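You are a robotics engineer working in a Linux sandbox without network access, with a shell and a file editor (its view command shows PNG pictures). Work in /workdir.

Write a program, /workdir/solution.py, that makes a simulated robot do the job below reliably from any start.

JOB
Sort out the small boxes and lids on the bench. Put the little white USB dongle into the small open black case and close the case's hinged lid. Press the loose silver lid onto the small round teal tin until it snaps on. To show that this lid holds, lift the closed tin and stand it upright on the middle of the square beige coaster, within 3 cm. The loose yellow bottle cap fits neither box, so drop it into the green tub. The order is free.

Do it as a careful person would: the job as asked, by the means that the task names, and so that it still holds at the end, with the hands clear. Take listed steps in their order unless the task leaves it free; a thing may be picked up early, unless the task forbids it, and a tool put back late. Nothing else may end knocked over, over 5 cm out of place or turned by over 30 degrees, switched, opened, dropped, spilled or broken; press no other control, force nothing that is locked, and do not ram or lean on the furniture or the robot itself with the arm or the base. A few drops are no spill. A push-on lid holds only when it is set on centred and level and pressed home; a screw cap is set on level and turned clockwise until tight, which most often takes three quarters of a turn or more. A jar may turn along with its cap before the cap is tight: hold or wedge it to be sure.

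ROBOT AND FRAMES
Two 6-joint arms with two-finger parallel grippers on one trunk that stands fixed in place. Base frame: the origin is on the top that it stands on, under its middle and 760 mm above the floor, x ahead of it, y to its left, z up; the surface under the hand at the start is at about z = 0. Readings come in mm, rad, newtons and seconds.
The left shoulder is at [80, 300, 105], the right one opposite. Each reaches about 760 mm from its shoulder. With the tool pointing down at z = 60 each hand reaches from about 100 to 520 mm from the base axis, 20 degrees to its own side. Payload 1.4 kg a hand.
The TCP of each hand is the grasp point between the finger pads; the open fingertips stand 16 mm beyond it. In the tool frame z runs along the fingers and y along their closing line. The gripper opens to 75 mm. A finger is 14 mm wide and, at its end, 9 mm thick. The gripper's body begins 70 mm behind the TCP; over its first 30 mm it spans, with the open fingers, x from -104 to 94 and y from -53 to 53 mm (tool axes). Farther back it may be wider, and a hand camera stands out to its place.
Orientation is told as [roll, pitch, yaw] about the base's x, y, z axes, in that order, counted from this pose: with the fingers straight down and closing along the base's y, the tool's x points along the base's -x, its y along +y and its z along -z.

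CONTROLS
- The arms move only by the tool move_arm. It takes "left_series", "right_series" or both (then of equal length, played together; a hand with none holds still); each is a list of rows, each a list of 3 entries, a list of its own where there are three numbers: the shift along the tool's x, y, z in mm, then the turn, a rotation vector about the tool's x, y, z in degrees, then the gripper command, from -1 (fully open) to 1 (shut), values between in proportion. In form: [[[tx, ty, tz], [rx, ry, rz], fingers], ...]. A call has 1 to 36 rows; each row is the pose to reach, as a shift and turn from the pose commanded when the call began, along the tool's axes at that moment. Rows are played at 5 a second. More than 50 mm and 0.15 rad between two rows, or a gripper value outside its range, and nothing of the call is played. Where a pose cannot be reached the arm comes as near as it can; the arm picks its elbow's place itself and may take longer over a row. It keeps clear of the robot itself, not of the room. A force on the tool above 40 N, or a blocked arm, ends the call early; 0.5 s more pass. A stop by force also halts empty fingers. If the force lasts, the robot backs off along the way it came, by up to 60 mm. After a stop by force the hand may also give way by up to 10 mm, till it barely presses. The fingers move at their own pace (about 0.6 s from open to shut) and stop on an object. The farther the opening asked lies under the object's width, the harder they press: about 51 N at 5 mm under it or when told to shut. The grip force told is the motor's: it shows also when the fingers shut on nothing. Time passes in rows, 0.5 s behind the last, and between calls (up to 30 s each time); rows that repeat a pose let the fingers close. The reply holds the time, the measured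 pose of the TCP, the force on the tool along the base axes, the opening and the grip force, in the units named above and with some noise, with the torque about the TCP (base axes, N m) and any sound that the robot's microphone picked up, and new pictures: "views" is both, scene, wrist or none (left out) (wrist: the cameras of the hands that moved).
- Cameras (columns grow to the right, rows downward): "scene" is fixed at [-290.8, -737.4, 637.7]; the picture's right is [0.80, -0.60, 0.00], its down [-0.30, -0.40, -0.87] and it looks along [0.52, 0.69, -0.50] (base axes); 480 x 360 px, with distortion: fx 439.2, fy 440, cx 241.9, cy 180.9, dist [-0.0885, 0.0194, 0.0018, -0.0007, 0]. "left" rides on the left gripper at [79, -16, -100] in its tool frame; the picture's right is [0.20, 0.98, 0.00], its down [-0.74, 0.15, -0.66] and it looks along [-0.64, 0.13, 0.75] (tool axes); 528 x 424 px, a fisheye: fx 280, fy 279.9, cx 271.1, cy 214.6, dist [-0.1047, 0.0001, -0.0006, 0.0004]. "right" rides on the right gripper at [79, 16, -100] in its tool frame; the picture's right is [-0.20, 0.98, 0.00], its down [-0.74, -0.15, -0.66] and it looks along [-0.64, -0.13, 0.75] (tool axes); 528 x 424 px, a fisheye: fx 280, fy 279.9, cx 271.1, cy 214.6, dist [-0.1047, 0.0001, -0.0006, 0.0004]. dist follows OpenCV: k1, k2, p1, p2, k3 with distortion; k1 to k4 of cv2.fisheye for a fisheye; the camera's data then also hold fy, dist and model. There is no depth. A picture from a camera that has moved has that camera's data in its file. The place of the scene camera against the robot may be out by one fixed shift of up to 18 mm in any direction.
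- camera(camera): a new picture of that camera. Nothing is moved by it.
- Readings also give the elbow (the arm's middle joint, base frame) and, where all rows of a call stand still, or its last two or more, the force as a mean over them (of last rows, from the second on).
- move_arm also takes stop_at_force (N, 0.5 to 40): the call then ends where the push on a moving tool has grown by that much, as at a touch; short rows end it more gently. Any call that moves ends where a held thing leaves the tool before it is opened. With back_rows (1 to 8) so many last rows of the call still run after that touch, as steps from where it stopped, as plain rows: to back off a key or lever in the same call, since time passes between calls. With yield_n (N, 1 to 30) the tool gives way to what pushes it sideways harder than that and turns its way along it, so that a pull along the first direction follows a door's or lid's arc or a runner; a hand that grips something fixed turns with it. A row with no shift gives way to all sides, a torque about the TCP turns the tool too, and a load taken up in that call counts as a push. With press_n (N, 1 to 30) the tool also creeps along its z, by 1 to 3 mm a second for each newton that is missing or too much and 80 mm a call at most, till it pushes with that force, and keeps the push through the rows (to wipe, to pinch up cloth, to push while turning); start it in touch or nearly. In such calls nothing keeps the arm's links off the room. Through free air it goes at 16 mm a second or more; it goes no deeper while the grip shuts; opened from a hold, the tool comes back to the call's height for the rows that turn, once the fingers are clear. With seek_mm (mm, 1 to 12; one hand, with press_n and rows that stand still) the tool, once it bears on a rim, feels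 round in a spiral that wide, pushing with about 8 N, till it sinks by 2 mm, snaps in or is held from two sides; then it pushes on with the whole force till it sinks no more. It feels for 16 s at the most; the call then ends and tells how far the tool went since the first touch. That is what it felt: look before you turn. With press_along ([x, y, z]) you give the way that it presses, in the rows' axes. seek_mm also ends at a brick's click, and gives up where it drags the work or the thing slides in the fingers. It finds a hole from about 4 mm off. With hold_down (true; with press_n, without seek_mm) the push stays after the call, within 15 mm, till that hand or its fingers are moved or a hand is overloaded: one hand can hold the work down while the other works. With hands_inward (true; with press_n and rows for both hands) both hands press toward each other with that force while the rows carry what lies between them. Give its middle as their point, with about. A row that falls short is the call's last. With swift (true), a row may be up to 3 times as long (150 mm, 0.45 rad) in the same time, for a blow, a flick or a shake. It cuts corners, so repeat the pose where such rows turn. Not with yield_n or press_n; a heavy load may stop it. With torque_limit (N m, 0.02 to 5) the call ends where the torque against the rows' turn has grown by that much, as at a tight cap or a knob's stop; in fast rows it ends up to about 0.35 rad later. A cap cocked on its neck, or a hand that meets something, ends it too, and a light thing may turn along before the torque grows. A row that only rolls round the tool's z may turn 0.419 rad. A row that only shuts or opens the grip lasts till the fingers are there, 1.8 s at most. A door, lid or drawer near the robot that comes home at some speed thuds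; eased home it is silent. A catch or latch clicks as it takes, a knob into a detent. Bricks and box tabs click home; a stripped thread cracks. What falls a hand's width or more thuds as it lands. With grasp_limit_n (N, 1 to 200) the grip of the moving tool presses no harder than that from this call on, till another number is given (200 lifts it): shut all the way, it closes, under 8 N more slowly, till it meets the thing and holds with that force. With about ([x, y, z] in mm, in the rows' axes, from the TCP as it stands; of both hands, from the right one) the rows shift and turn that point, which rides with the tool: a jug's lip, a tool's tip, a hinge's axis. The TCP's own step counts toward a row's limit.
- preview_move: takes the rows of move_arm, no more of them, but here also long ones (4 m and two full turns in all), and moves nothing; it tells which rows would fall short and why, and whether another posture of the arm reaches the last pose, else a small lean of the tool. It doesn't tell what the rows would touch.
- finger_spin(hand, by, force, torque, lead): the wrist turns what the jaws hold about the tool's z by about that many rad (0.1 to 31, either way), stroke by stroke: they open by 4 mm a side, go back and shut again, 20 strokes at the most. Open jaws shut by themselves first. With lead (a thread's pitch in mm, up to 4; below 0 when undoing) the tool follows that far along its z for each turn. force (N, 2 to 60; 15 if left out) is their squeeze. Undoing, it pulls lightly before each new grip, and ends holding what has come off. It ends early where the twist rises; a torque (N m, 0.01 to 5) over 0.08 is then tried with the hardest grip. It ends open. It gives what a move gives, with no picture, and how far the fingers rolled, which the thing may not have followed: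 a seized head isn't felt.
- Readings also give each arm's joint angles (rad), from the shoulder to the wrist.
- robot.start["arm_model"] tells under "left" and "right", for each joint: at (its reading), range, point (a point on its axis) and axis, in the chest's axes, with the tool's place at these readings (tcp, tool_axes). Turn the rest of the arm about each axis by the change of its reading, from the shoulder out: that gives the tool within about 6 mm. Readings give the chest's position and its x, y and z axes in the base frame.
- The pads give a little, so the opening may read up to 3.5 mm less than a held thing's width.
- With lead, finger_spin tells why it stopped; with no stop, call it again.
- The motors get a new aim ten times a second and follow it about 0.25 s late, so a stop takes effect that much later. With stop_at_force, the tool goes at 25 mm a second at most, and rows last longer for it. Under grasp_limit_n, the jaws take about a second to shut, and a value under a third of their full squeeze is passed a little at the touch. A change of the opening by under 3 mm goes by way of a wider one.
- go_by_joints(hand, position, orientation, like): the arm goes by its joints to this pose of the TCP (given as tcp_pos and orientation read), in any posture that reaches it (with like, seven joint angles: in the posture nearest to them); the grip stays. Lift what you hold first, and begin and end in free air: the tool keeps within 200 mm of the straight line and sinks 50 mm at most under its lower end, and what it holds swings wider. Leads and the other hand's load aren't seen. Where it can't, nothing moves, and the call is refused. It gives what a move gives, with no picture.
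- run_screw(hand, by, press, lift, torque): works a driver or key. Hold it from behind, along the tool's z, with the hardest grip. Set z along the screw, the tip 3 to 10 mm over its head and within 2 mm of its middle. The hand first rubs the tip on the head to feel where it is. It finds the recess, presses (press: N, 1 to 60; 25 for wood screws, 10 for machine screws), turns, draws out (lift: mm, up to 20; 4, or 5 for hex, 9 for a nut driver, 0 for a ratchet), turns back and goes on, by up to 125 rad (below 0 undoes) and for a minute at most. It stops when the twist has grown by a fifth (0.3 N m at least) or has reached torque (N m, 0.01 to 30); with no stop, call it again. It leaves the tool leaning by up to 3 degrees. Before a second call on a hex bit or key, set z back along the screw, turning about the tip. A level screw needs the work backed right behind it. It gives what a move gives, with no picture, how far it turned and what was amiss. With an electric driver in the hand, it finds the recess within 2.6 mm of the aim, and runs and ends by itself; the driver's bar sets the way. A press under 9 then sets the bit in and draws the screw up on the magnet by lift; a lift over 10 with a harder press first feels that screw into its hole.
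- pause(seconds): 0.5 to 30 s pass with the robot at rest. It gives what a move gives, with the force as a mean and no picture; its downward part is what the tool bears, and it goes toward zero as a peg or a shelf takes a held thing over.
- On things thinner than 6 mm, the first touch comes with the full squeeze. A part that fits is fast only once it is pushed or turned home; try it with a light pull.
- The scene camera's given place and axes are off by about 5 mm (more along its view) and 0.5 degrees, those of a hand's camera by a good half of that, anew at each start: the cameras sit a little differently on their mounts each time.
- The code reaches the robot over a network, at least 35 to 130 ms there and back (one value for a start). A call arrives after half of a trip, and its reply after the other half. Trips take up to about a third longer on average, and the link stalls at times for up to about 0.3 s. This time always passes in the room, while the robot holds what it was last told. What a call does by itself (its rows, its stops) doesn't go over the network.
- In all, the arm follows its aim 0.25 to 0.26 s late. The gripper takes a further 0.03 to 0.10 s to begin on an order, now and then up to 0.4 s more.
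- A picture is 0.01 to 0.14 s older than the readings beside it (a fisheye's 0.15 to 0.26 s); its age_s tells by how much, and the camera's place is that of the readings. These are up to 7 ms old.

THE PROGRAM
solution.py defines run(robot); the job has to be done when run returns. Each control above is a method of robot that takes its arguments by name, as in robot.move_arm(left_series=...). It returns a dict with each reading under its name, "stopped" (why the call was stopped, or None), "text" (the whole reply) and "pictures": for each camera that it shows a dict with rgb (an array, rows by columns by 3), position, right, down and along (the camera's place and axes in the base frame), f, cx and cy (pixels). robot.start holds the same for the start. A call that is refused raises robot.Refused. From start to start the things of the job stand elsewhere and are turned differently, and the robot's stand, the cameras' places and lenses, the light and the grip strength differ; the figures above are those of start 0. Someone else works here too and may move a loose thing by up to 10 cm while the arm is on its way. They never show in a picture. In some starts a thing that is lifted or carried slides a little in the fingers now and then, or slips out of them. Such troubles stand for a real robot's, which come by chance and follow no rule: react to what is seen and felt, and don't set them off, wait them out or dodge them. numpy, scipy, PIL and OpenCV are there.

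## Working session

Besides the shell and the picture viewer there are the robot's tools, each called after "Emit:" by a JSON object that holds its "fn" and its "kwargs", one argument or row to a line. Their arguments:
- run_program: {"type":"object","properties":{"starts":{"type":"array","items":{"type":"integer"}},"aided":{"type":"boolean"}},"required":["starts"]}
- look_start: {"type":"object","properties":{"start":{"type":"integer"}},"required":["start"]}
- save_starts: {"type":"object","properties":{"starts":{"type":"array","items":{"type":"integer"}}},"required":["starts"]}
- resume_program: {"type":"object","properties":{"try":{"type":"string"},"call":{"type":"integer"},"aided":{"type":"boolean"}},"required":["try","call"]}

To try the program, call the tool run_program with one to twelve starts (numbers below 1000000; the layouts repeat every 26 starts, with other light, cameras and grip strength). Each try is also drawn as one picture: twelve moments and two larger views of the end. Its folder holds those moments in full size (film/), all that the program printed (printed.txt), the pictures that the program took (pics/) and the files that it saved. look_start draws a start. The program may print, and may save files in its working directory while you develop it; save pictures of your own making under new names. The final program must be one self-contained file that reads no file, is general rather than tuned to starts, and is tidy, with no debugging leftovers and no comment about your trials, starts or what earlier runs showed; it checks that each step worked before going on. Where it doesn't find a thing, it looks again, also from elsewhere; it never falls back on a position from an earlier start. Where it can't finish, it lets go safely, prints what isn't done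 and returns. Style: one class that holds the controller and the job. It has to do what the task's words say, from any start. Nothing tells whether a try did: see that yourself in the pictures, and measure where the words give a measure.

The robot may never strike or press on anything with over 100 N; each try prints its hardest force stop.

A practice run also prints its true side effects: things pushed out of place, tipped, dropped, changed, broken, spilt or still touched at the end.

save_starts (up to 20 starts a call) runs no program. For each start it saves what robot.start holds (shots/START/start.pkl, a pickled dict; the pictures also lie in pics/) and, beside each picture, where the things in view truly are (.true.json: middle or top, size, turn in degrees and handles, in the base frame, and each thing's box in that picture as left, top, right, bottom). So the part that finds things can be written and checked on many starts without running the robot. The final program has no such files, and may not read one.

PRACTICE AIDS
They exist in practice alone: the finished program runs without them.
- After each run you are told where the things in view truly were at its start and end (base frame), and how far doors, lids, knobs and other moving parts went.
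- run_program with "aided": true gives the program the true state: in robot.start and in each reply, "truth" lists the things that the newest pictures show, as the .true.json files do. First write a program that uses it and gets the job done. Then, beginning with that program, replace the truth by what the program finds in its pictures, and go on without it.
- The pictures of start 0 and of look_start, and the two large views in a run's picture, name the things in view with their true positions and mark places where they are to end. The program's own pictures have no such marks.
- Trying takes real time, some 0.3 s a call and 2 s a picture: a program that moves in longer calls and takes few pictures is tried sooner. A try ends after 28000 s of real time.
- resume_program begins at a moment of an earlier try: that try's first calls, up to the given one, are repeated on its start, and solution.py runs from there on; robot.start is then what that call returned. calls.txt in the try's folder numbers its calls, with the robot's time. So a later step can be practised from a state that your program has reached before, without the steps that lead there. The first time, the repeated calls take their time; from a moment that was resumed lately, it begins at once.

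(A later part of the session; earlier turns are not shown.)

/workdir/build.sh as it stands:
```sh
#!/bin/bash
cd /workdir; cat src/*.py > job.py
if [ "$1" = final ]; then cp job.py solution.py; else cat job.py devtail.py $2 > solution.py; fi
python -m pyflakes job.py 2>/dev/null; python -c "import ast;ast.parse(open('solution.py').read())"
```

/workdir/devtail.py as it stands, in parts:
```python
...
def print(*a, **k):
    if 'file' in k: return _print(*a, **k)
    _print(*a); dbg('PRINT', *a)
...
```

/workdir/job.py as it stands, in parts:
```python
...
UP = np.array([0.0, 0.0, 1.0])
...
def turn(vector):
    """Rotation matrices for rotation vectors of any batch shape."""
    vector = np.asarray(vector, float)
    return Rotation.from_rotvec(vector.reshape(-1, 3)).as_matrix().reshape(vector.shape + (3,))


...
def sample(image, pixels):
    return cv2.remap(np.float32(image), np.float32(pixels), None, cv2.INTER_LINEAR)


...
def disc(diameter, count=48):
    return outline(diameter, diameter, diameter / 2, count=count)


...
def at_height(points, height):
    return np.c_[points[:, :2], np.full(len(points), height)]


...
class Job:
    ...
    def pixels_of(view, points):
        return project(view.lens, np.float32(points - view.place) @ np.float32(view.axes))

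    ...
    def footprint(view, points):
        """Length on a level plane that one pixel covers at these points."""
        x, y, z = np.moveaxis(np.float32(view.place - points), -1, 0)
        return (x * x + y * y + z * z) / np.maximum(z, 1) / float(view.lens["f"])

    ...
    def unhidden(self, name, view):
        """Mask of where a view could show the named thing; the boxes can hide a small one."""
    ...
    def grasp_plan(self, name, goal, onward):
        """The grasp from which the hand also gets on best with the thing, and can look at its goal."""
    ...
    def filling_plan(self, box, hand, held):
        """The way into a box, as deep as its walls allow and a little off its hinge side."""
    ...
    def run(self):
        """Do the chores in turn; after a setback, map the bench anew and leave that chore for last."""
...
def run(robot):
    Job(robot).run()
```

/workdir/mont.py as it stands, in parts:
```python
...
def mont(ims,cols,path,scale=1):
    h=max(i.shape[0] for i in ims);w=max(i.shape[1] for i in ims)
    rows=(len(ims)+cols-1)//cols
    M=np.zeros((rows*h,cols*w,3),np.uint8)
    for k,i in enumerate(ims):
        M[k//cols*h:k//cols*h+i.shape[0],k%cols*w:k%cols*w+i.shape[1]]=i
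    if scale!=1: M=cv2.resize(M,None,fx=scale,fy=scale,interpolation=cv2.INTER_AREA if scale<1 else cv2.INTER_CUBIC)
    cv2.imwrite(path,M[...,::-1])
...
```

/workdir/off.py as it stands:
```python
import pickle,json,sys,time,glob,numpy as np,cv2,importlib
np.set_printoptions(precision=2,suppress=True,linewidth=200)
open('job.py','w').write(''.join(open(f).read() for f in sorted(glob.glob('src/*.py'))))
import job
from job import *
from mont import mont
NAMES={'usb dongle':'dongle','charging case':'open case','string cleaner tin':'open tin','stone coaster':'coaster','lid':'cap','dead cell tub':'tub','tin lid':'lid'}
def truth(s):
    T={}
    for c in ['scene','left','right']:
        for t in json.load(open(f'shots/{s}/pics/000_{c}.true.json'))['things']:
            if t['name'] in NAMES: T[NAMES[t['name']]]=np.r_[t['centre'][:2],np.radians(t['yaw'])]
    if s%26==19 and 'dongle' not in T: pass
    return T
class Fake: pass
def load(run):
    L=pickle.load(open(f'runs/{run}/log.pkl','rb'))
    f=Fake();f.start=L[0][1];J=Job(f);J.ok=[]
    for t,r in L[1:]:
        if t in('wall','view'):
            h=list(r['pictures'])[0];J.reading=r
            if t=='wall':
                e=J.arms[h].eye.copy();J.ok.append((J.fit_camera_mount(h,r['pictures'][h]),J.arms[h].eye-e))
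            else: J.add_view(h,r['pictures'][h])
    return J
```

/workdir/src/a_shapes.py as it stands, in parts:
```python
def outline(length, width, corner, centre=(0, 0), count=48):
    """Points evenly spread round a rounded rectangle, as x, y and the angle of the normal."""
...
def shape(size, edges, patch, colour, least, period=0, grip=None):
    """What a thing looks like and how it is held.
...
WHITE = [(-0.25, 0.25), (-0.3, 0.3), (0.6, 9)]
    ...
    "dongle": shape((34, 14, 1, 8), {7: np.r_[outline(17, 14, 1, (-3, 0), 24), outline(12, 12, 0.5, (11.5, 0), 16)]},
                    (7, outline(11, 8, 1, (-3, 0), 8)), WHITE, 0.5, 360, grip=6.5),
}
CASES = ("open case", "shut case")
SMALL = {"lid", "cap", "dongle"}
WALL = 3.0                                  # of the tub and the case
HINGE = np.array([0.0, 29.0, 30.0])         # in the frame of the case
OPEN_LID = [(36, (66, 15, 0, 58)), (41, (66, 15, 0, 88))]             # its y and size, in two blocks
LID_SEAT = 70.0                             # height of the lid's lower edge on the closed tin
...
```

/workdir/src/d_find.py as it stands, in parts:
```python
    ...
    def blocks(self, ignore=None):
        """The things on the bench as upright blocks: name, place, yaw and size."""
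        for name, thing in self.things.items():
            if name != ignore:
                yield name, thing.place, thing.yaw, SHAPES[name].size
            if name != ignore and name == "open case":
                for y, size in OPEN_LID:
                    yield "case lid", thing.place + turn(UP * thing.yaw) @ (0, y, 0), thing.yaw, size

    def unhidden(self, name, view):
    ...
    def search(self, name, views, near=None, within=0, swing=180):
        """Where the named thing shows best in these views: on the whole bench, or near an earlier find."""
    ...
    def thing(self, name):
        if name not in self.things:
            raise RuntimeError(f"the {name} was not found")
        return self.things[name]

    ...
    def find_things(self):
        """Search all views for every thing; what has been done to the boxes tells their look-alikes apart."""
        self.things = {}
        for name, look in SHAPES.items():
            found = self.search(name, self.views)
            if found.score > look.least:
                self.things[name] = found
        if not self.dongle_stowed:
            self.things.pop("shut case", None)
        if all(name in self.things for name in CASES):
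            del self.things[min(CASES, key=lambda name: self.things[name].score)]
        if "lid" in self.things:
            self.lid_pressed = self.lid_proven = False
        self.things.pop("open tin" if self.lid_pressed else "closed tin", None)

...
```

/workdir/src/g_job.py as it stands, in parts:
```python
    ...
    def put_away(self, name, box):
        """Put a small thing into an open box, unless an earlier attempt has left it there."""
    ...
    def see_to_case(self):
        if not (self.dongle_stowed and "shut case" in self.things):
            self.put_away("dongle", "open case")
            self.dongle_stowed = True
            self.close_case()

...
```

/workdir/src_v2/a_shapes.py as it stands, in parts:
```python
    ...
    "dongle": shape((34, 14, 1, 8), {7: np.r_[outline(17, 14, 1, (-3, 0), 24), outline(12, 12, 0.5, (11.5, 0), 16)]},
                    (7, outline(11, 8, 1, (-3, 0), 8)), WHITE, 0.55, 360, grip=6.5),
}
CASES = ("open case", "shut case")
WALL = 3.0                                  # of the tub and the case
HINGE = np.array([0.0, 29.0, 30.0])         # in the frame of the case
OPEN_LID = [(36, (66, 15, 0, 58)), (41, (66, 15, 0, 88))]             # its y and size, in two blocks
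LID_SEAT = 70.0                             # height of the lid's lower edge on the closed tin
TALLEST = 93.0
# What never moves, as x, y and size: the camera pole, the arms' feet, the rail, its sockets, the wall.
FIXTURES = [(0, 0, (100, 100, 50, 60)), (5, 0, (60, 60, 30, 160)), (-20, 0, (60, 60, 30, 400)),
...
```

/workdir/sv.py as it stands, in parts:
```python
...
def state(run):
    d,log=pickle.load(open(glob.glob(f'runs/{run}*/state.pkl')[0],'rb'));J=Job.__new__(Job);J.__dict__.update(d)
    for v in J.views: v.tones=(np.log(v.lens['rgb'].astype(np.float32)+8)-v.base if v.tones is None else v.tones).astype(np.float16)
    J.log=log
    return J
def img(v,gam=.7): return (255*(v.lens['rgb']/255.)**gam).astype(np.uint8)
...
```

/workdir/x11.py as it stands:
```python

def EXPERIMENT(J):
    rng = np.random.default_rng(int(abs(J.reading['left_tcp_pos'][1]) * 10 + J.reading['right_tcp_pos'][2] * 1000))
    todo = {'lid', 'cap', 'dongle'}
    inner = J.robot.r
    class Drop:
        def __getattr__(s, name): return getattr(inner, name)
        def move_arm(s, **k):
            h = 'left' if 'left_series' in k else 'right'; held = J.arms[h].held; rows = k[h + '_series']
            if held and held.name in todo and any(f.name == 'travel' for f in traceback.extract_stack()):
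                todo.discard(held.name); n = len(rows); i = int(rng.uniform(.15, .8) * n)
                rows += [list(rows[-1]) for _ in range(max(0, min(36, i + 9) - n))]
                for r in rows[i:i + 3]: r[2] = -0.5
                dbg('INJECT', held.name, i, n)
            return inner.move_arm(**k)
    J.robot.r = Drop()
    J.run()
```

Emit:
{"fn": "run_program", "kwargs": {
  "starts": [72,75,80,64,66,69]
}}

```text
start 72: the program ran to its end; ended at 842 s after 290 calls; force stops 0; side effects: none; picture: runs/034_start72/film.png
truly, at the start (base frame, mm): usb dongle middle [284.0, 113.0, 4.0], turned -4.0 degrees; charging case middle [280.0, 180.0, 15.0], turned -47.0 degrees; charging case lid middle [309.0, 207.0, 58.0], turned to 100.0 degrees (shut 0.0, open 100.0); string cleaner tin middle [209.0, -163.0, 39.0], turned 26.0 degrees; stone coaster middle [347.0, 3.0, 6.0], turned 81.0 degrees; lid middle [250.0, -310.0, 7.0], turned 0.0 degrees; dead cell tub middle [398.0, -347.0, 35.0], turned -11.0 degrees; tin lid middle [350.0, -230.0, 6.0], turned 0.0 degrees; headphones middle [270.0, 430.0, 37.0], turned 80.0 degrees; pen pot middle [380.0, 590.0, 49.0], turned 0.0 degrees; marker pen middle [50.0, 530.0, 9.0], turned 70.0 degrees
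truly, at the end (base frame, mm): charging case middle [278.0, 174.0, 15.0], turned -47.0 degrees; charging case lid middle [278.0, 174.0, 36.0], turned to -0.0 degrees (shut 0.0, open 100.0); string cleaner tin middle [347.0, 2.0, 50.0], turned 149.0 degrees; stone coaster middle [347.0, 3.0, 6.0], turned 81.0 degrees; lid middle [395.0, -349.0, 11.0], turned 32.0 degrees; dead cell tub middle [398.0, -347.0, 35.0], turned -11.0 degrees; headphones middle [270.0, 430.0, 37.0], turned 80.0 degrees; pen pot middle [380.0, 590.0, 49.0], turned 0.0 degrees; marker pen middle [50.0, 530.0, 9.0], turned 70.0 degrees; tin lid middle [347.0, 2.0, 87.0], turned 41.0 degrees; tumbler middle [150.0, 750.0, 46.0], turned 0.0 degrees
truly, parts that move: charging case lid turns from 0 (shut) to 100 (open) degrees: 100 at the start, -0 to 100 on the way, -0 at the end
Setback: the cap slipped out of the fingers
Setback: the dongle slipped out of the fingers
Setback: the lid slipped out of the fingers

start 75: the program ran to its end; ended at 738 s after 258 calls; force stops 0; side effects: none; picture: runs/034_start75/film.png
truly, at the start (base frame, mm): usb dongle middle [180.0, 42.0, 4.0], turned 35.0 degrees; charging case middle [415.0, 247.0, 15.0], turned 49.0 degrees; charging case lid middle [385.0, 273.0, 58.0], turned to 100.0 degrees (shut 0.0, open 100.0); string cleaner tin middle [237.0, -194.0, 39.0], turned 106.0 degrees; stone coaster middle [292.0, -52.0, 6.0], turned -6.0 degrees; lid middle [250.0, -260.0, 7.0], turned 0.0 degrees; dead cell tub middle [345.0, -371.0, 35.0], turned -54.0 degrees; tin lid middle [350.0, -180.0, 6.0], turned 0.0 degrees; headphones middle [270.0, 480.0, 37.0], turned 80.0 degrees; pen pot middle [380.0, 640.0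, 49.0], turned 0.0 degrees
truly, at the end (base frame, mm): charging case middle [415.0, 247.0, 15.0], turned 48.0 degrees; charging case lid middle [415.0, 247.0, 36.0], turned to -0.0 degrees (shut 0.0, open 100.0); string cleaner tin middle [291.0, -54.0, 50.0], turned 108.0 degrees; stone coaster middle [292.0, -52.0, 6.0], turned -5.0 degrees; lid middle [354.0, -360.0, 11.0], turned 46.0 degrees; dead cell tub middle [345.0, -371.0, 35.0], turned -54.0 degrees; headphones middle [270.0, 480.0, 37.0], turned 80.0 degrees; pen pot middle [380.0, 640.0, 49.0], turned 0.0 degrees; tin lid middle [291.0, -54.0, 87.0], turned -86.0 degrees
truly, parts that move: charging case lid turns from 0 (shut) to 100 (open) degrees: 100 at the start, -0 to 100 on the way, -0 at the end
Setback: the cap slipped out of the fingers
Setback: the dongle slipped out of the fingers
Setback: the lid slipped out of the fingers

start 80: the program ran to its end; ended at 718 s after 260 calls; force stops 0; side effects: none; picture: runs/034_start80/film.png
truly, at the start (base frame, mm): charging case middle [261.0, 215.0, 15.0], turned -102.0 degrees; charging case lid middle [300.0, 207.0, 58.0], turned to 100.0 degrees (shut 0.0, open 100.0); string cleaner tin middle [136.0, -74.0, 39.0], turned -92.0 degrees; stone coaster middle [238.0, -81.0, 6.0], turned -16.0 degrees; lid middle [250.0, -310.0, 7.0], turned 0.0 degrees; dead cell tub middle [324.0, -425.0, 35.0], turned -150.0 degrees; tin lid middle [350.0, -230.0, 6.0], turned 0.0 degrees; headphones middle [270.0, 430.0, 37.0], turned 80.0 degrees; pen pot middle [380.0, 590.0, 49.0], turned 0.0 degrees
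truly, at the end (base frame, mm): charging case middle [261.0, 215.0, 15.0], turned -102.0 degrees; charging case lid middle [261.0, 215.0, 36.0], turned to -0.0 degrees (shut 0.0, open 100.0); string cleaner tin middle [239.0, -82.0, 50.0], turned -106.0 degrees; stone coaster middle [238.0, -81.0, 6.0], turned -16.0 degrees; lid middle [327.0, -413.0, 11.0], turned -85.0 degrees; dead cell tub middle [324.0, -425.0, 35.0], turned -150.0 degrees; headphones middle [270.0, 430.0, 37.0], turned 80.0 degrees; pen pot middle [380.0, 590.0, 49.0], turned 0.0 degrees; tin lid middle [239.0, -82.0, 87.0], turned -9.0 degrees; tumbler middle [150.0, 750.0, 46.0], turned 0.0 degrees
truly, parts that move: charging case lid turns from 0 (shut) to 100 (open) degrees: 100 at the start, -0 to 100 on the way, -0 at the end
Setback: the cap slipped out of the fingers
Setback: the dongle slipped out of the fingers
Setback: the lid slipped out of the fingers

start 64: the program ran to its end; ended at 1016 s after 349 calls; force stops 0; side effects: none; picture: runs/034_start64/film.png
truly, at the start (base frame, mm): usb dongle middle [186.0, -4.0, 4.0], turned 16.0 degrees; charging case middle [346.0, 144.0, 15.0], turned 146.0 degrees; charging case lid middle [324.0, 111.0, 58.0], turned to 100.0 degrees (shut 0.0, open 100.0); string cleaner tin middle [106.0, -122.0, 39.0], turned -73.0 degrees; stone coaster middle [380.0, -112.0, 6.0], turned -57.0 degrees; lid middle [250.0, -310.0, 7.0], turned 0.0 degrees; dead cell tub middle [337.0, -423.0, 35.0], turned -14.0 degrees; tin lid middle [350.0, -230.0, 6.0], turned 0.0 degrees; headphones middle [270.0, 430.0, 37.0], turned 80.0 degrees; pen pot middle [380.0, 590.0, 49.0], turned 0.0 degrees; marker pen middle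 [50.0, 530.0, 9.0], turned 70.0 degrees
truly, at the end (base frame, mm): usb dongle middle [327.0, 72.0, 7.0], turned 168.0 degrees; charging case middle [346.0, 144.0, 15.0], turned 146.0 degrees; charging case lid middle [324.0, 111.0, 58.0], turned to 100.0 degrees (shut 0.0, open 100.0); string cleaner tin middle [378.0, -114.0, 50.0], turned 19.0 degrees; stone coaster middle [380.0, -112.0, 6.0], turned -57.0 degrees; lid middle [367.0, -438.0, 11.0], turned -68.0 degrees; dead cell tub middle [337.0, -423.0, 35.0], turned -14.0 degrees; headphones middle [270.0, 430.0, 37.0], turned 80.0 degrees; pen pot middle [380.0, 590.0, 49.0], turned 0.0 degrees; tin lid middle [378.0, -114.0, 87.0], turned 91.0 degrees; marker pen middle [50.0, 530.0, 9.0], turned 70.0 degrees
truly, parts that move: charging case lid turns from 0 (shut) to 100 (open) degrees: 100 at the start, 100 to 100 on the way, 100 at the end
Setback: the cap slipped out of the fingers
Setback: the dongle slipped out of the fingers
Setback: the lid slipped out of the fingers
Setback: the dongle was not found
Setback: the dongle was not found
Setback: the dongle was not found
Setback: the dongle was not found
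Not done: the dongle is not shut in the case.

start 66: the program ran to its end; ended at 745 s after 263 calls; force stops 0; side effects: none; picture: runs/034_start66/film.png
truly, at the start (base frame, mm): usb dongle middle [218.0, 193.0, 4.0], turned -67.0 degrees; charging case middle [356.0, 222.0, 15.0], turned 138.0 degrees; charging case lid middle [330.0, 192.0, 58.0], turned to 100.0 degrees (shut 0.0, open 100.0); string cleaner tin middle [145.0, 24.0, 39.0], turned -138.0 degrees; stone coaster middle [315.0, 63.0, 6.0], turned 177.0 degrees; lid middle [250.0, -260.0, 7.0], turned 0.0 degrees; dead cell tub middle [287.0, -416.0, 35.0], turned 72.0 degrees; tin lid middle [350.0, -180.0, 6.0], turned 0.0 degrees; headphones middle [270.0, 480.0, 37.0], turned 80.0 degrees; pen pot middle [380.0, 640.0, 49.0], turned 0.0 degrees
truly, at the end (base frame, mm): charging case middle [356.0, 222.0, 15.0], turned 138.0 degrees; charging case lid middle [356.0, 222.0, 36.0], turned to -0.0 degrees (shut 0.0, open 100.0); string cleaner tin middle [316.0, 62.0, 50.0], turned -20.0 degrees; stone coaster middle [315.0, 63.0, 6.0], turned 177.0 degrees; lid middle [292.0, -413.0, 11.0], turned -44.0 degrees; dead cell tub middle [287.0, -416.0, 35.0], turned 72.0 degrees; headphones middle [270.0, 480.0, 37.0], turned 80.0 degrees; pen pot middle [380.0, 640.0, 49.0], turned 0.0 degrees; tin lid middle [316.0, 62.0, 87.0], turned 106.0 degrees; marker pen middle [50.0, 580.0, 9.0], turned 70.0 degrees
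truly, parts that move: charging case lid turns from 0 (shut) to 100 (open) degrees: 100 at the start, -0 to 100 on the way, -0 at the end
Setback: the cap slipped out of the fingers
Setback: the dongle slipped out of the fingers
Setback: the lid slipped out of the fingers

start 69: the program ran to its end; ended at 749 s after 259 calls; force stops 0; side effects: none; picture: runs/034_start69/film.png
truly, at the start (base frame, mm): charging case middle [431.0, 217.0, 15.0], turned 75.0 degrees; charging case lid middle [393.0, 227.0, 58.0], turned to 100.0 degrees (shut 0.0, open 100.0); string cleaner tin middle [143.0, -150.0, 39.0], turned -53.0 degrees; stone coaster middle [304.0, -9.0, 6.0], turned -61.0 degrees; lid middle [250.0, -210.0, 7.0], turned 0.0 degrees; dead cell tub middle [355.0, -323.0, 35.0], turned 15.0 degrees; tin lid middle [350.0, -130.0, 6.0], turned 0.0 degrees; headphones middle [270.0, 530.0, 37.0], turned 80.0 degrees; pen pot middle [380.0, 690.0, 49.0], turned 0.0 degrees
truly, at the end (base frame, mm): charging case middle [431.0, 217.0, 15.0], turned 75.0 degrees; charging case lid middle [431.0, 217.0, 36.0], turned to -0.0 degrees (shut 0.0, open 100.0); stone coaster middle [304.0, -9.0, 6.0], turned -61.0 degrees; lid middle [343.0, -306.0, 11.0], turned -75.0 degrees; dead cell tub middle [355.0, -323.0, 35.0], turned 15.0 degrees; headphones middle [270.0, 530.0, 37.0], turned 80.0 degrees; pen pot middle [380.0, 690.0, 49.0], turned 0.0 degrees; marker pen middle [50.0, 630.0, 9.0], turned 70.0 degrees
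truly, parts that move: charging case lid turns from 0 (shut) to 100 (open) degrees: 100 at the start, -0 to 100 on the way, -0 at the end
Setback: the cap slipped out of the fingers
Setback: the dongle slipped out of the fingers
Setback: the lid slipped out of the fingers
```

```bash
cd /workdir && cat sv.py t29.py; grep -n "search dongle 16v\|search dongle 32v\|INJECT" runs/034_start64/debug.txt; tail -12 runs/034_start69/debug.txt | cut -c1-220; ls -la runs/034_start64
```

```text
"""python sv.py RUN i j k ... : show views of a run"""
from off import *
def state(run):
    d,log=pickle.load(open(glob.glob(f'runs/{run}*/state.pkl')[0],'rb'));J=Job.__new__(Job);J.__dict__.update(d)
    for v in J.views: v.tones=(np.log(v.lens['rgb'].astype(np.float32)+8)-v.base if v.tones is None else v.tones).astype(np.float16)
    J.log=log
    return J
def img(v,gam=.7): return (255*(v.lens['rgb']/255.)**gam).astype(np.uint8)
if __name__=='__main__':
    J=state(sys.argv[1]);ims=[]
    crop=sys.argv[2]=='c'
    for i in sys.argv[2+crop:]:
        im=img(J.views[int(i)]).copy()
        if crop: im=cv2.resize(im[20:300,130:410],None,fx=1.7,fy=1.7,interpolation=cv2.INTER_CUBIC)
        cv2.putText(im,i+' #%d'%J.views[int(i)].call,(5,20),0,.6,(255,255,0));ims.append(im)
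    mont(ims,4 if len(ims)>6 else 3,'v/a.png',1 if crop or len(ims)<=6 else .85)
from sv import *
ims=[]
for r,p in (('033_start72',(267,-182,6)),('033_start75',(219,-258,6)),('033_start80',(236,-73,17)),('033_start64',(230,-132,24)),('033_start69',(215,-50,24))):
    J=state(r);V=J.views[-16:];p=np.array(p,float)
    sc=[(sample(v.clear,J.pixels_of(v,p+at_height(disc(90,12),0))[None]).mean()/J.footprint(v,p)**.5,i) for i,v in enumerate(V)]
    for _,i in sorted(sc)[::-1][:2]:
        v=V[i];c=J.pixels_of(v,p);im=cv2.getRectSubPix(img(v),(150,150),(float(c[0]),float(c[1])));im=cv2.resize(im,None,fx=2.4,fy=2.4,interpolation=cv2.INTER_CUBIC);cv2.putText(im,r,(5,20),0,.6,(255,255,0));ims.append(im)
    del J
mont(ims,4,'v/a.png',1)
51:      * search dongle 16v () -> [177.5  -5.6   0. ] yaw 16 score 0.81 8.1s
71:INJECT cap 12 16
119:      * search dongle 16v () -> [177.5  -5.6   0. ] yaw 16 score 0.81 8.6s
138:INJECT dongle 9 16
186:      * search dongle 16v () -> [ 444.5 -504.4    0. ] yaw -91 score 0.48 7.4s
199:INJECT lid 4 16
247:      * search dongle 16v () -> [ 438.5 -502.5    0. ] yaw -88 score 0.40 3.8s
310:      * search dongle 16v () -> [326.   69.7   0. ] yaw 166 score 0.47 3.3s
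437:      * search dongle 16v () -> [ 444.9 -503.3    0. ] yaw -95 score 0.46 3.4s
491:      * search dongle 16v () -> [ 436.6 -500.6    0. ] yaw -82 score 0.37 2.7s
254 t738 r travel<hover n4  tcp [320.1 -30.9 131.7] z [-0.1  0.1] F [3.1 3.  0.9] gap 62.9  
255 t740 r set_fingers<hover n6  tcp [319.3 -30.8 131.5] z [-0.1  0.1] F [ 2.8  1.8 -0.4] gap 50.2  
256 t741 r look<approach n2 {'views': 'wrist'} tcp [319.3 -30.8 131.5] z [-0.1  0.1] F [2.4 1.5 1.1] gap 50.2  
      * look view 29 matches 243 play [-0.07, 0.02, -0.01, 0.18, -0.06, -0.01] 2.7s
      * search coaster 1v (8, 12) -> [304.3  -7.3   0. ] yaw 29 score 0.82 0.1s
      * search closed tin 1v (8, 12) -> [304.3  -8.5  11. ] yaw 0 score 0.87 0.0s
      * approach closed tin: right yaw -60 tilt 0 merit 2.38 room 24.2 end [304.3  -8.5 116. ] 5.1s
      * search coaster 1v (8, 12) -> [304.2  -7.4   0. ] yaw 29 score 0.81 0.1s
257 t745 r travel<park n13  tcp [ 266.5 -374.2  159.2] z [0.1 0.1] F [ 2.3 -0.4  1.8] gap 50.2  
258 t747 r set_fingers<recover n6  tcp [ 266.  -374.7  159.2] z [-0.1  0.2] F [-1.8  1.  -0.3] gap 75.0  
259 t749 l set_fingers<recover n6  tcp [266.7 374.2 161.2] z [0.5 0. ] F [-0.4  0.6  0.1] gap 74.8  
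MAXRSS 324
total 143560
drwxr-xr-x   4 agent agent      4096 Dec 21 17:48 .
drwxr-xr-x 106 agent agent      4096 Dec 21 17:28 ..
-rw-r--r--   1 agent agent      7183 Jan  1  1970 calls.txt
-rw-r--r--   1 agent agent     48561 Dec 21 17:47 debug.txt
drwxr-xr-x   2 agent agent      4096 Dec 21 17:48 film
-rw-r--r--   1 agent agent   1289491 Jan  1  1970 film.png
drwxr-xr-x   2 agent agent     12288 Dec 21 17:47 pics
-rw-r--r--   1 agent agent       317 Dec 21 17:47 printed.txt
-rw-r--r--   1 agent agent     71834 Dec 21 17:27 solution.py
-rw-r--r--   1 agent agent 145548499 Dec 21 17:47 state.pkl
```

View /workdir/runs/034_start69/film.png

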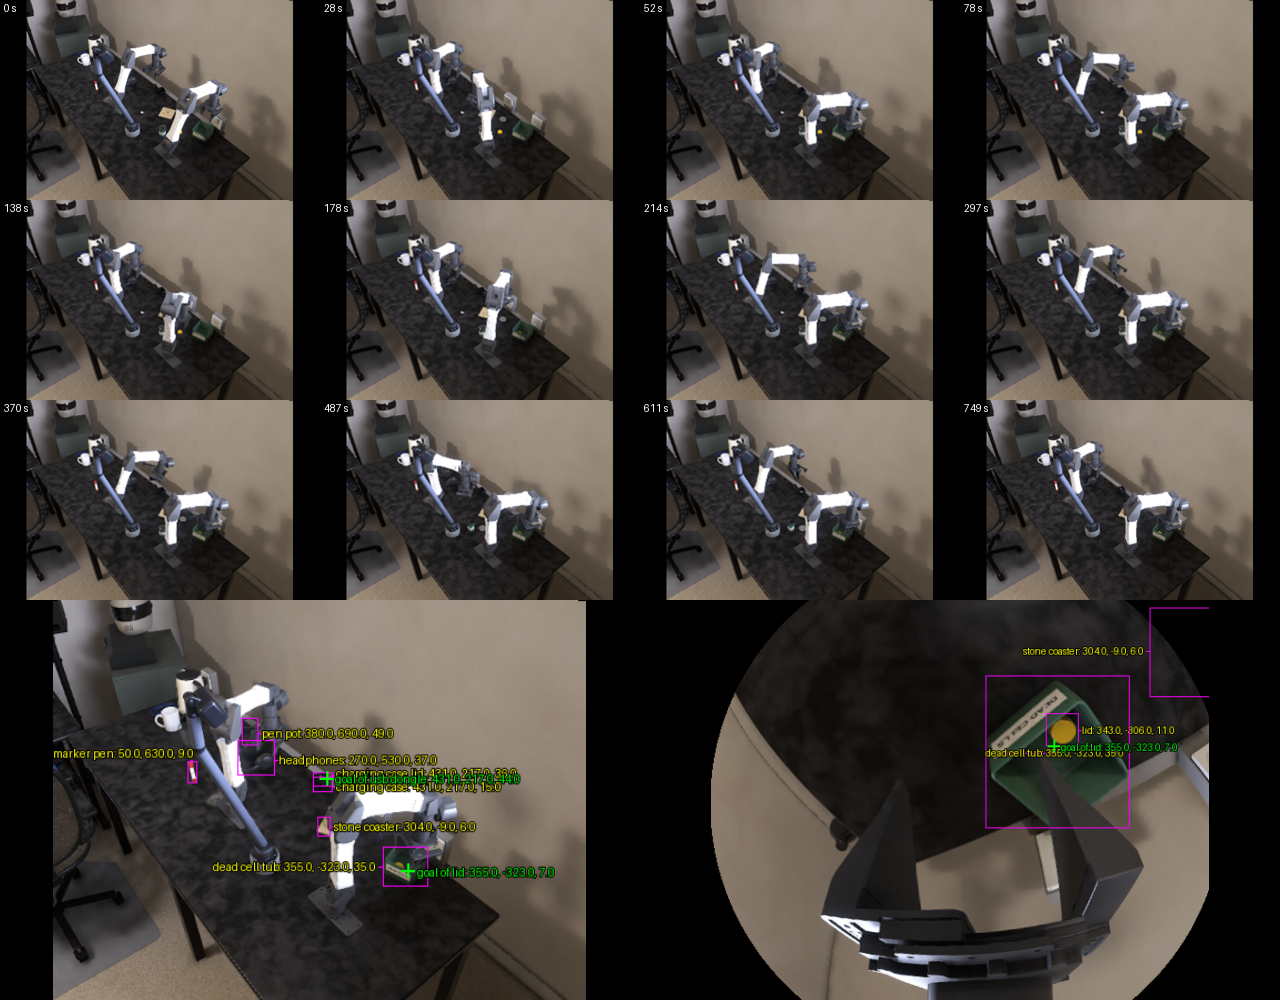

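```bash
cd /workdir && cat > t31.py <<'E'
from sv import *
ims=[]
J=state('034_start64');V=J.views[-16:]
for p in ((327,72,7),(444,-504,4)):
    p=np.array(p,float)
    sc=[(sample(v.clear,J.pixels_of(v,p+at_height(disc(40,12),0))[None]).mean()/J.footprint(v,p)**.5,i) for i,v in enumerate(V)]
    for _,i in sorted(sc)[::-1][:4]:
        v=V[i];c=J.pixels_of(v,p);im=cv2.getRectSubPix(img(v),(110,110),(float(c[0]),float(c[1])));im=cv2.resize(im,None,fx=3,fy=3,interpolation=cv2.INTER_CUBIC);cv2.putText(im,str(i),(5,20),0,.6,(255,255,0));ims.append(im)
mont(ims,4,'v/a.png',1)
E
python t31.py
```

```text
(no output)
```

View /workdir/v/a.png

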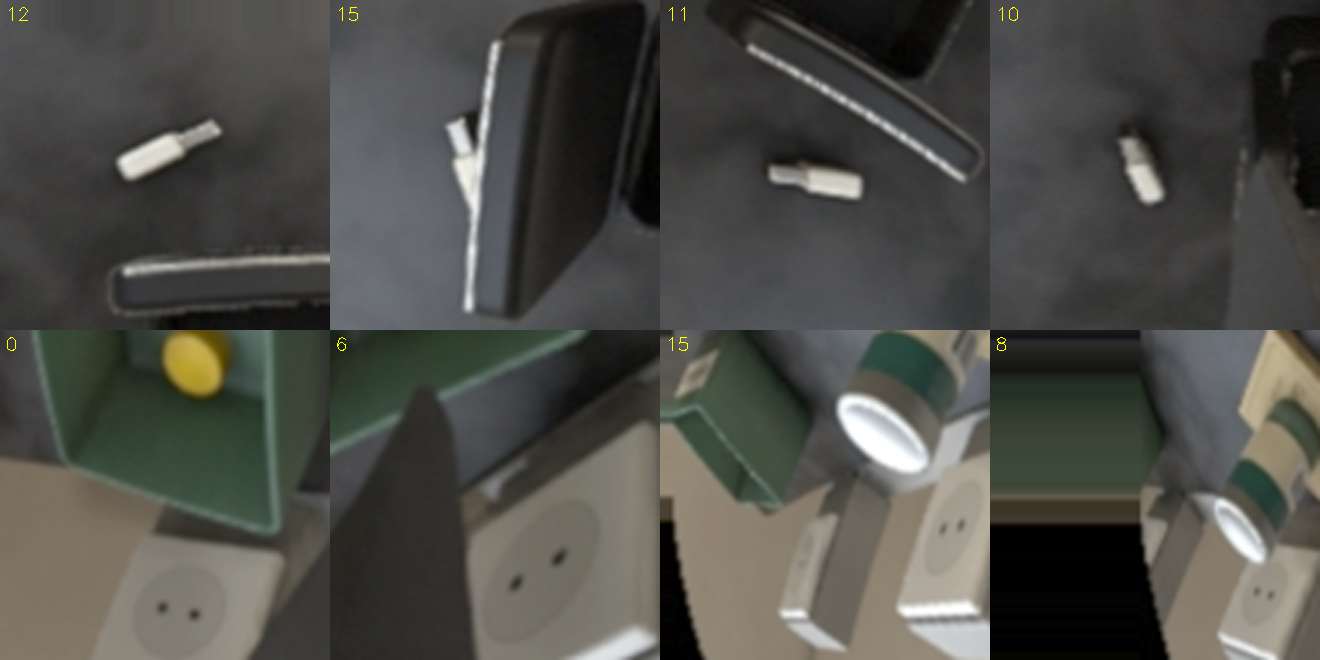

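```bash
cd /workdir && python - <<'E'
import re
p='src/a_shapes.py';s=open(p).read()
s=s.replace('''WHITE, 0.5, 360, grip=6.5),
}
CASES = ("open case", "shut case")
SMALL = {"lid", "cap", "dongle"}
''','''WHITE, 0.55, 360, grip=6.5),
    "dongle on edge": shape((34, 8, 1, 14),
                            {13: np.r_[outline(17, 8, 1, (-3, 0), 24), outline(12, 4.5, 0.5, (11.5, 0), 16)]},
                            (13, outline(11, 4, 1, (-3, 0), 8)), WHITE, 0.55, 360, grip=8.5),
}
CASES = ("open case", "shut case")
DONGLES = ("dongle", "dongle on edge")
SMALL = {"lid", "cap", *DONGLES}
''')
open(p,'w').write(s)
p='src/d_find.py';s=open(p).read()
s=s.replace('''        if all(name in self.things for name in CASES):
            del self.things[min(CASES, key=lambda name: self.things[name].score)]
''','''        for rivals in (CASES, DONGLES):
            if all(name in self.things for name in rivals):
                del self.things[min(rivals, key=lambda name: self.things[name].score)]
''')
open(p,'w').write(s)
p='src/g_job.py';s=open(p).read()
s=s.replace('''            self.put_away("dongle", "open case")
''','''            self.put_away(max(DONGLES, key=self.things.__contains__), "open case")
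''')
open(p,'w').write(s)
E
./build.sh dev x11.py; cat off.py | head -20
cat > t32.py <<'E'
from sv import *
for r in sys.argv[1:]:
    try: J=state(r)
    except Exception as e: print(r,'no state');continue
    sets=[(J.views[:16],J.views[16].things)]
    if r=='034_start64': sets+=[(J.views[-16:],J.things)]
    for V,T in sets:
        J.things={k:v for k,v in T.items() if k not in SMALL};o=[]
        for n in DONGLES:
            t=J.search(n,V);o.append('%s %.2f@%d,%d'%(n,t.score,*t.place[:2]))
        print(r,' '.join(o),flush=True)
    del J
E
python t32.py 034_start64 $(ls runs | grep '^03[12]') 034_start69 034_start66 034_start72 034_start75 034_start80; grep -H "Setback" runs/02[89]*/printed.txt runs/03[012]*/printed.txt | cut -c1-150
```

```text
import pickle,json,sys,time,glob,numpy as np,cv2,importlib
np.set_printoptions(precision=2,suppress=True,linewidth=200)
open('job.py','w').write(''.join(open(f).read() for f in sorted(glob.glob('src/*.py'))))
import job
from job import *
from mont import mont
NAMES={'usb dongle':'dongle','charging case':'open case','string cleaner tin':'open tin','stone coaster':'coaster','lid':'cap','dead cell tub':'tub','tin lid':'lid'}
def truth(s):
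    T={}
    for c in ['scene','left','right']:
        for t in json.load(open(f'shots/{s}/pics/000_{c}.true.json'))['things']:
            if t['name'] in NAMES: T[NAMES[t['name']]]=np.r_[t['centre'][:2],np.radians(t['yaw'])]
    if s%26==19 and 'dongle' not in T: pass
    return T
class Fake: pass
def load(run):
    L=pickle.load(open(f'runs/{run}/log.pkl','rb'))
    f=Fake();f.start=L[0][1];J=Job(f);J.ok=[]
    for t,r in L[1:]:
        if t in('wall','view'):
034_start64 dongle 0.81@177,-5 dongle on edge 0.45@57,500
034_start64 dongle 0.32@398,-104 dongle on edge 0.83@324,67
031_start100 dongle 0.89@227,85 dongle on edge 0.43@109,367
031_start112 dongle 0.84@168,223 dongle on edge 0.47@66,-600
031_start115 no state
031_start90 dongle 0.82@177,-5 dongle on edge 0.47@57,496
031_start91 no state
031_start92 dongle 0.90@219,194 dongle on edge 0.49@110,381
031_start93 dongle 0.78@248,14 dongle on edge 0.41@448,74
031_start94 dongle 0.86@179,35 dongle on edge 0.45@61,411
031_start95 dongle 0.85@165,113 dongle on edge 0.42@441,-597
031_start96 dongle 0.88@257,163 dongle on edge 0.46@91,455
031_start97 dongle 0.85@235,44 dongle on edge 0.45@395,-74
031_start99 no state
032_start115 dongle 0.75@97,-35 dongle on edge 0.60@427,-489
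032_start91 dongle 0.90@156,108 dongle on edge 0.46@85,414
032_start94 dongle 0.86@179,34 dongle on edge 0.49@52,410
034_start69 dongle 0.84@164,114 dongle on edge 0.37@337,27
034_start66 dongle 0.88@219,194 dongle on edge 0.48@105,241
034_start72 dongle 0.83@287,106 dongle on edge 0.41@109,365
034_start75 dongle 0.85@179,38 dongle on edge 0.44@107,323
034_start80 dongle 0.85@210,114 dongle on edge 0.45@461,-563
runs/028_start67/printed.txt:Setback: no hand gets at the open case
runs/028_start68/printed.txt:Setback: no hand gets at the coaster
runs/029_start73/printed.txt:Setback: the cap slipped out of the fingers
runs/029_start77/printed.txt:Setback: no hand gets at the open case
runs/029_start77/printed.txt:Setback: no hand gets at the open case
runs/029_start77/printed.txt:Setback: no hand gets at the open case
runs/029_start77/printed.txt:Setback: no hand gets at the open case
runs/029_start77/printed.txt:Setback: no hand gets at the open case
runs/029_start77/printed.txt:Setback: no hand gets at the open case
runs/029_start77/printed.txt:Setback: no hand gets at the open case
runs/029_start79/printed.txt:Setback: the fingers missed the dongle
runs/029_start83/printed.txt:Setback: the dongle is not where it was
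runs/029_start83/printed.txt:Setback: the dongle slipped out of the fingers
runs/030_start86/printed.txt:Setback: the open tin was not found
runs/030_start89/printed.txt:Setback: the cap slipped out of the fingers
runs/030_start89/printed.txt:Setback: the dongle does not stay put
runs/030_start98/printed.txt:Setback: the fingers missed the dongle
runs/031_start99/printed.txt:Setback: the dongle was not found
```

```bash
cd /workdir && sed -i 's/WHITE, 0.55, 360, grip=8.5/WHITE, 0.65, 360, grip=8.5/' src/a_shapes.py && tail -3 runs/034_start64/calls.txt && cat > x12.py <<'E'

RESUME = ('034_start64', 349)
def EXPERIMENT(J):
    J.setbacks = (RuntimeError, ValueError, J.robot.Refused)
    J.run()
E
./build.sh dev x12.py
```

```text
347 1009.8 s move_arm
348 1014.0 s move_arm
349 1016.0 s move_arm
```

Emit:
{"fn": "resume_program", "kwargs": {
  "try": "034_start64",
  "call": 349
}}

```text
start 64: the program ran to its end; ended at 1884 s after 278 calls; force stops 0; side effects: none; picture: runs/035_start64/film.png
truly, at the start (base frame, mm): usb dongle middle [186.0, -4.0, 4.0], turned 16.0 degrees; charging case middle [346.0, 144.0, 15.0], turned 146.0 degrees; charging case lid middle [324.0, 111.0, 58.0], turned to 100.0 degrees (shut 0.0, open 100.0); string cleaner tin middle [106.0, -122.0, 39.0], turned -73.0 degrees; stone coaster middle [380.0, -112.0, 6.0], turned -57.0 degrees; lid middle [250.0, -310.0, 7.0], turned 0.0 degrees; dead cell tub middle [337.0, -423.0, 35.0], turned -14.0 degrees; tin lid middle [350.0, -230.0, 6.0], turned 0.0 degrees; headphones middle [270.0, 430.0, 37.0], turned 80.0 degrees; pen pot middle [380.0, 590.0, 49.0], turned 0.0 degrees; marker pen middle [50.0, 530.0, 9.0], turned 70.0 degrees
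truly, at the end (base frame, mm): usb dongle middle [337.0, 90.0, 4.0], turned -85.0 degrees; charging case middle [346.0, 144.0, 15.0], turned 146.0 degrees; charging case lid middle [324.0, 111.0, 58.0], turned to 100.0 degrees (shut 0.0, open 100.0); string cleaner tin middle [376.0, -107.0, 50.0], turned 19.0 degrees; stone coaster middle [380.0, -112.0, 6.0], turned -57.0 degrees; lid middle [367.0, -436.0, 11.0], turned -67.0 degrees; dead cell tub middle [337.0, -423.0, 35.0], turned -14.0 degrees; headphones middle [270.0, 430.0, 37.0], turned 80.0 degrees; pen pot middle [380.0, 590.0, 49.0], turned 0.0 degrees; tin lid middle [376.0, -107.0, 87.0], turned 91.0 degrees; marker pen middle [50.0, 530.0, 9.0], turned 70.0 degrees; tumbler middle [150.0, 750.0, 46.0], turned 0.0 degrees
truly, parts that move: charging case lid turns from 0 (shut) to 100 (open) degrees: 100 at the start, 100 to 100 on the way, 100 at the end
Setback: the dongle was not found
Setback: the dongle was not found
Setback: the dongle was not found
Setback: the dongle was not found
Setback: the dongle was not found
Setback: the dongle was not found
Setback: the dongle was not found
Not done: the dongle is not shut in the case.
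```

```bash
cd /workdir && grep -n "search dongle" runs/035_start64/debug.txt | cut -c1-150; ls -la runs/035_start64; cat > t31.py <<'E'
from sv import *
ims=[]
J=state('035_start64');V=J.views[-16:]
for p in ((337,90,4),):
    p=np.array(p,float)
    sc=[(sample(v.clear,J.pixels_of(v,p+at_height(disc(40,12),0))[None]).mean()/J.footprint(v,p)**.5,i) for i,v in enumerate(V)]
    for _,i in sorted(sc)[::-1][:8]:
        v=V[i];c=J.pixels_of(v,p);m=J.unhidden('dongle',v);a=img(v).copy();cs,_=cv2.findContours(m,cv2.RETR_LIST,cv2.CHAIN_APPROX_NONE);cv2.drawContours(a,cs,-1,(255,0,0),1)
        im=cv2.getRectSubPix(a,(110,110),(float(c[0]),float(c[1])));im=cv2.resize(im,None,fx=3,fy=3,interpolation=cv2.INTER_CUBIC);cv2.putText(im,str(i),(5,20),0,.6,(255,255,0));ims.append(im)
mont(ims,4,'v/a.png',1)
E
python t31.py
```

```text
44:      * search dongle 16v () -> [333.9  78.    0. ] yaw 98 score 0.51 2.3s
45:      * search dongle on edge 16v () -> [ 51.8 487.8   0. ] yaw -115 score 0.47 2.8s
108:      * search dongle 16v () -> [333.9  78.    0. ] yaw 98 score 0.48 2.4s
109:      * search dongle on edge 16v () -> [ 435.1 -488.6    0. ] yaw 105 score 0.48 2.7s
163:      * search dongle 16v () -> [ 444.5 -503.3    0. ] yaw -91 score 0.44 2.6s
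164:      * search dongle on edge 16v () -> [ 54.5 488.6   0. ] yaw -108 score 0.49 2.5s
218:      * search dongle 16v () -> [334.3  76.5   0. ] yaw -85 score 0.44 2.5s
219:      * search dongle on edge 16v () -> [ 55.5 493.6   0. ] yaw 65 score 0.48 2.7s
273:      * search dongle 16v () -> [333.5  78.8   0. ] yaw 96 score 0.48 2.6s
274:      * search dongle on edge 16v () -> [ 434.4 -489.8    0. ] yaw 111 score 0.49 2.5s
328:      * search dongle 16v () -> [ 444.5 -504.1    0. ] yaw -91 score 0.44 2.9s
329:      * search dongle on edge 16v () -> [402.  -81.1  11. ] yaw -55 score 0.48 2.6s
383:      * search dongle 16v () -> [334.3  78.    0. ] yaw 96 score 0.49 2.6s
384:      * search dongle on edge 16v () -> [ 53.3 491.    0. ] yaw -114 score 0.44 2.3s
total 133496
drwxr-xr-x   4 agent agent      4096 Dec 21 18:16 .
drwxr-xr-x 107 agent agent      4096 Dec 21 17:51 ..
-rw-r--r--   1 agent agent     13299 Jan  1  1970 calls.txt
-rw-r--r--   1 agent agent     38997 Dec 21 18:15 debug.txt
drwxr-xr-x   2 agent agent      4096 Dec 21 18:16 film
-rw-r--r--   1 agent agent   1257243 Jan  1  1970 film.png
drwxr-xr-x   2 agent agent     12288 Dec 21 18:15 pics
-rw-r--r--   1 agent agent       284 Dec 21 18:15 printed.txt
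-rw-r--r--   1 agent agent     71469 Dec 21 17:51 solution.py
-rw-r--r--   1 agent agent 135278280 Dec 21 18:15 state.pkl
```

View /workdir/v/a.png

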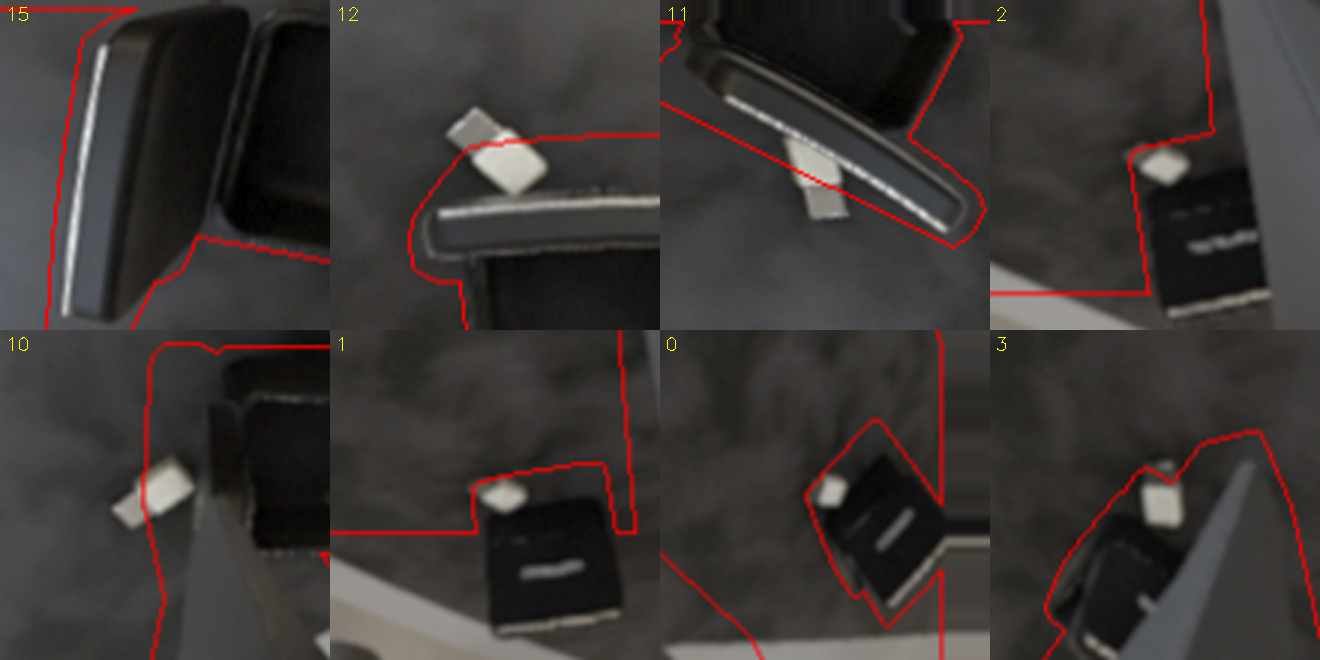

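```bash
cd /workdir && python - <<'E'
p='src/a_shapes.py';s=open(p).read()
old=[l for l in s.split('\n') if l.startswith('OPEN_LID')][0]
s=s.replace(old,'OPEN_LID = [((0, 36, 30), (66, 15, 0, 28)), ((0, 41, 58), (66, 15, 0, 30))]     # two blocks: foot and size')
open(p,'w').write(s)
p='src/d_find.py';s=open(p).read()
s=s.replace('''                for y, size in OPEN_LID:
                    yield "case lid", thing.place + turn(UP * thing.yaw) @ (0, y, 0), thing.yaw, size
''','''                for foot, size in OPEN_LID:
                    yield "case lid", thing.place + turn(UP * thing.yaw) @ foot, thing.yaw, size
''')
open(p,'w').write(s)
E
cat > t33.py <<'E'
from sv import *
for r in sys.argv[1:]:
    J=state(r);J.reading=J.log[-1][2]
    for k in (1,2,3):
        V=J.views[-16*k:][:16]
        J.things={k:v for k,v in J.things.items() if k not in SMALL};o=[];F={}
        for n in DONGLES:
            F[n]=t=J.search(n,V);o.append('%s %.2f@%d,%d yaw %.0f'%(n,t.score,*t.place[:2],np.degrees(t.yaw)))
        n=max(F,key=lambda n:F[n].score);J.things[n]=F[n]
        p=J.grasp_plan(n,'open case',lambda h,held:J.filling_plan('open case',h,held))
        print(r,' '.join(o),p.hand,'tilt %.0f merit %.2f room %.1f w %d'%(np.degrees(p.tilt),p.merit,p.room,p.held.width),flush=True)
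    del J
E
python t33.py 035_start64 034_start64
```

```text
035_start64 dongle 0.78@332,89 yaw -83 dongle on edge 0.58@435,-488 yaw 96 left tilt 12 merit -2.08 room -2.5 w 14
035_start64 dongle 0.73@333,88 yaw -85 dongle on edge 0.48@54,488 yaw -108 left tilt 0 merit -1.74 room -2.6 w 14
035_start64 dongle 0.80@332,89 yaw -85 dongle on edge 0.59@436,-488 yaw 97 left tilt 0 merit -11.09 room -3.4 w 14
034_start64 dongle 0.32@398,-104 yaw -55 dongle on edge 0.83@324,67 yaw 167 left tilt 0 merit -11.77 room -6.1 w 8
034_start64 dongle 0.39@406,-114 yaw 128 dongle on edge 0.83@325,67 yaw 167 left tilt -12 merit -12.09 room -6.1 w 8
034_start64 dongle 0.37@326,69 yaw 169 dongle on edge 0.81@324,67 yaw 167 left tilt 0 merit -11.81 room -6.2 w 8
```

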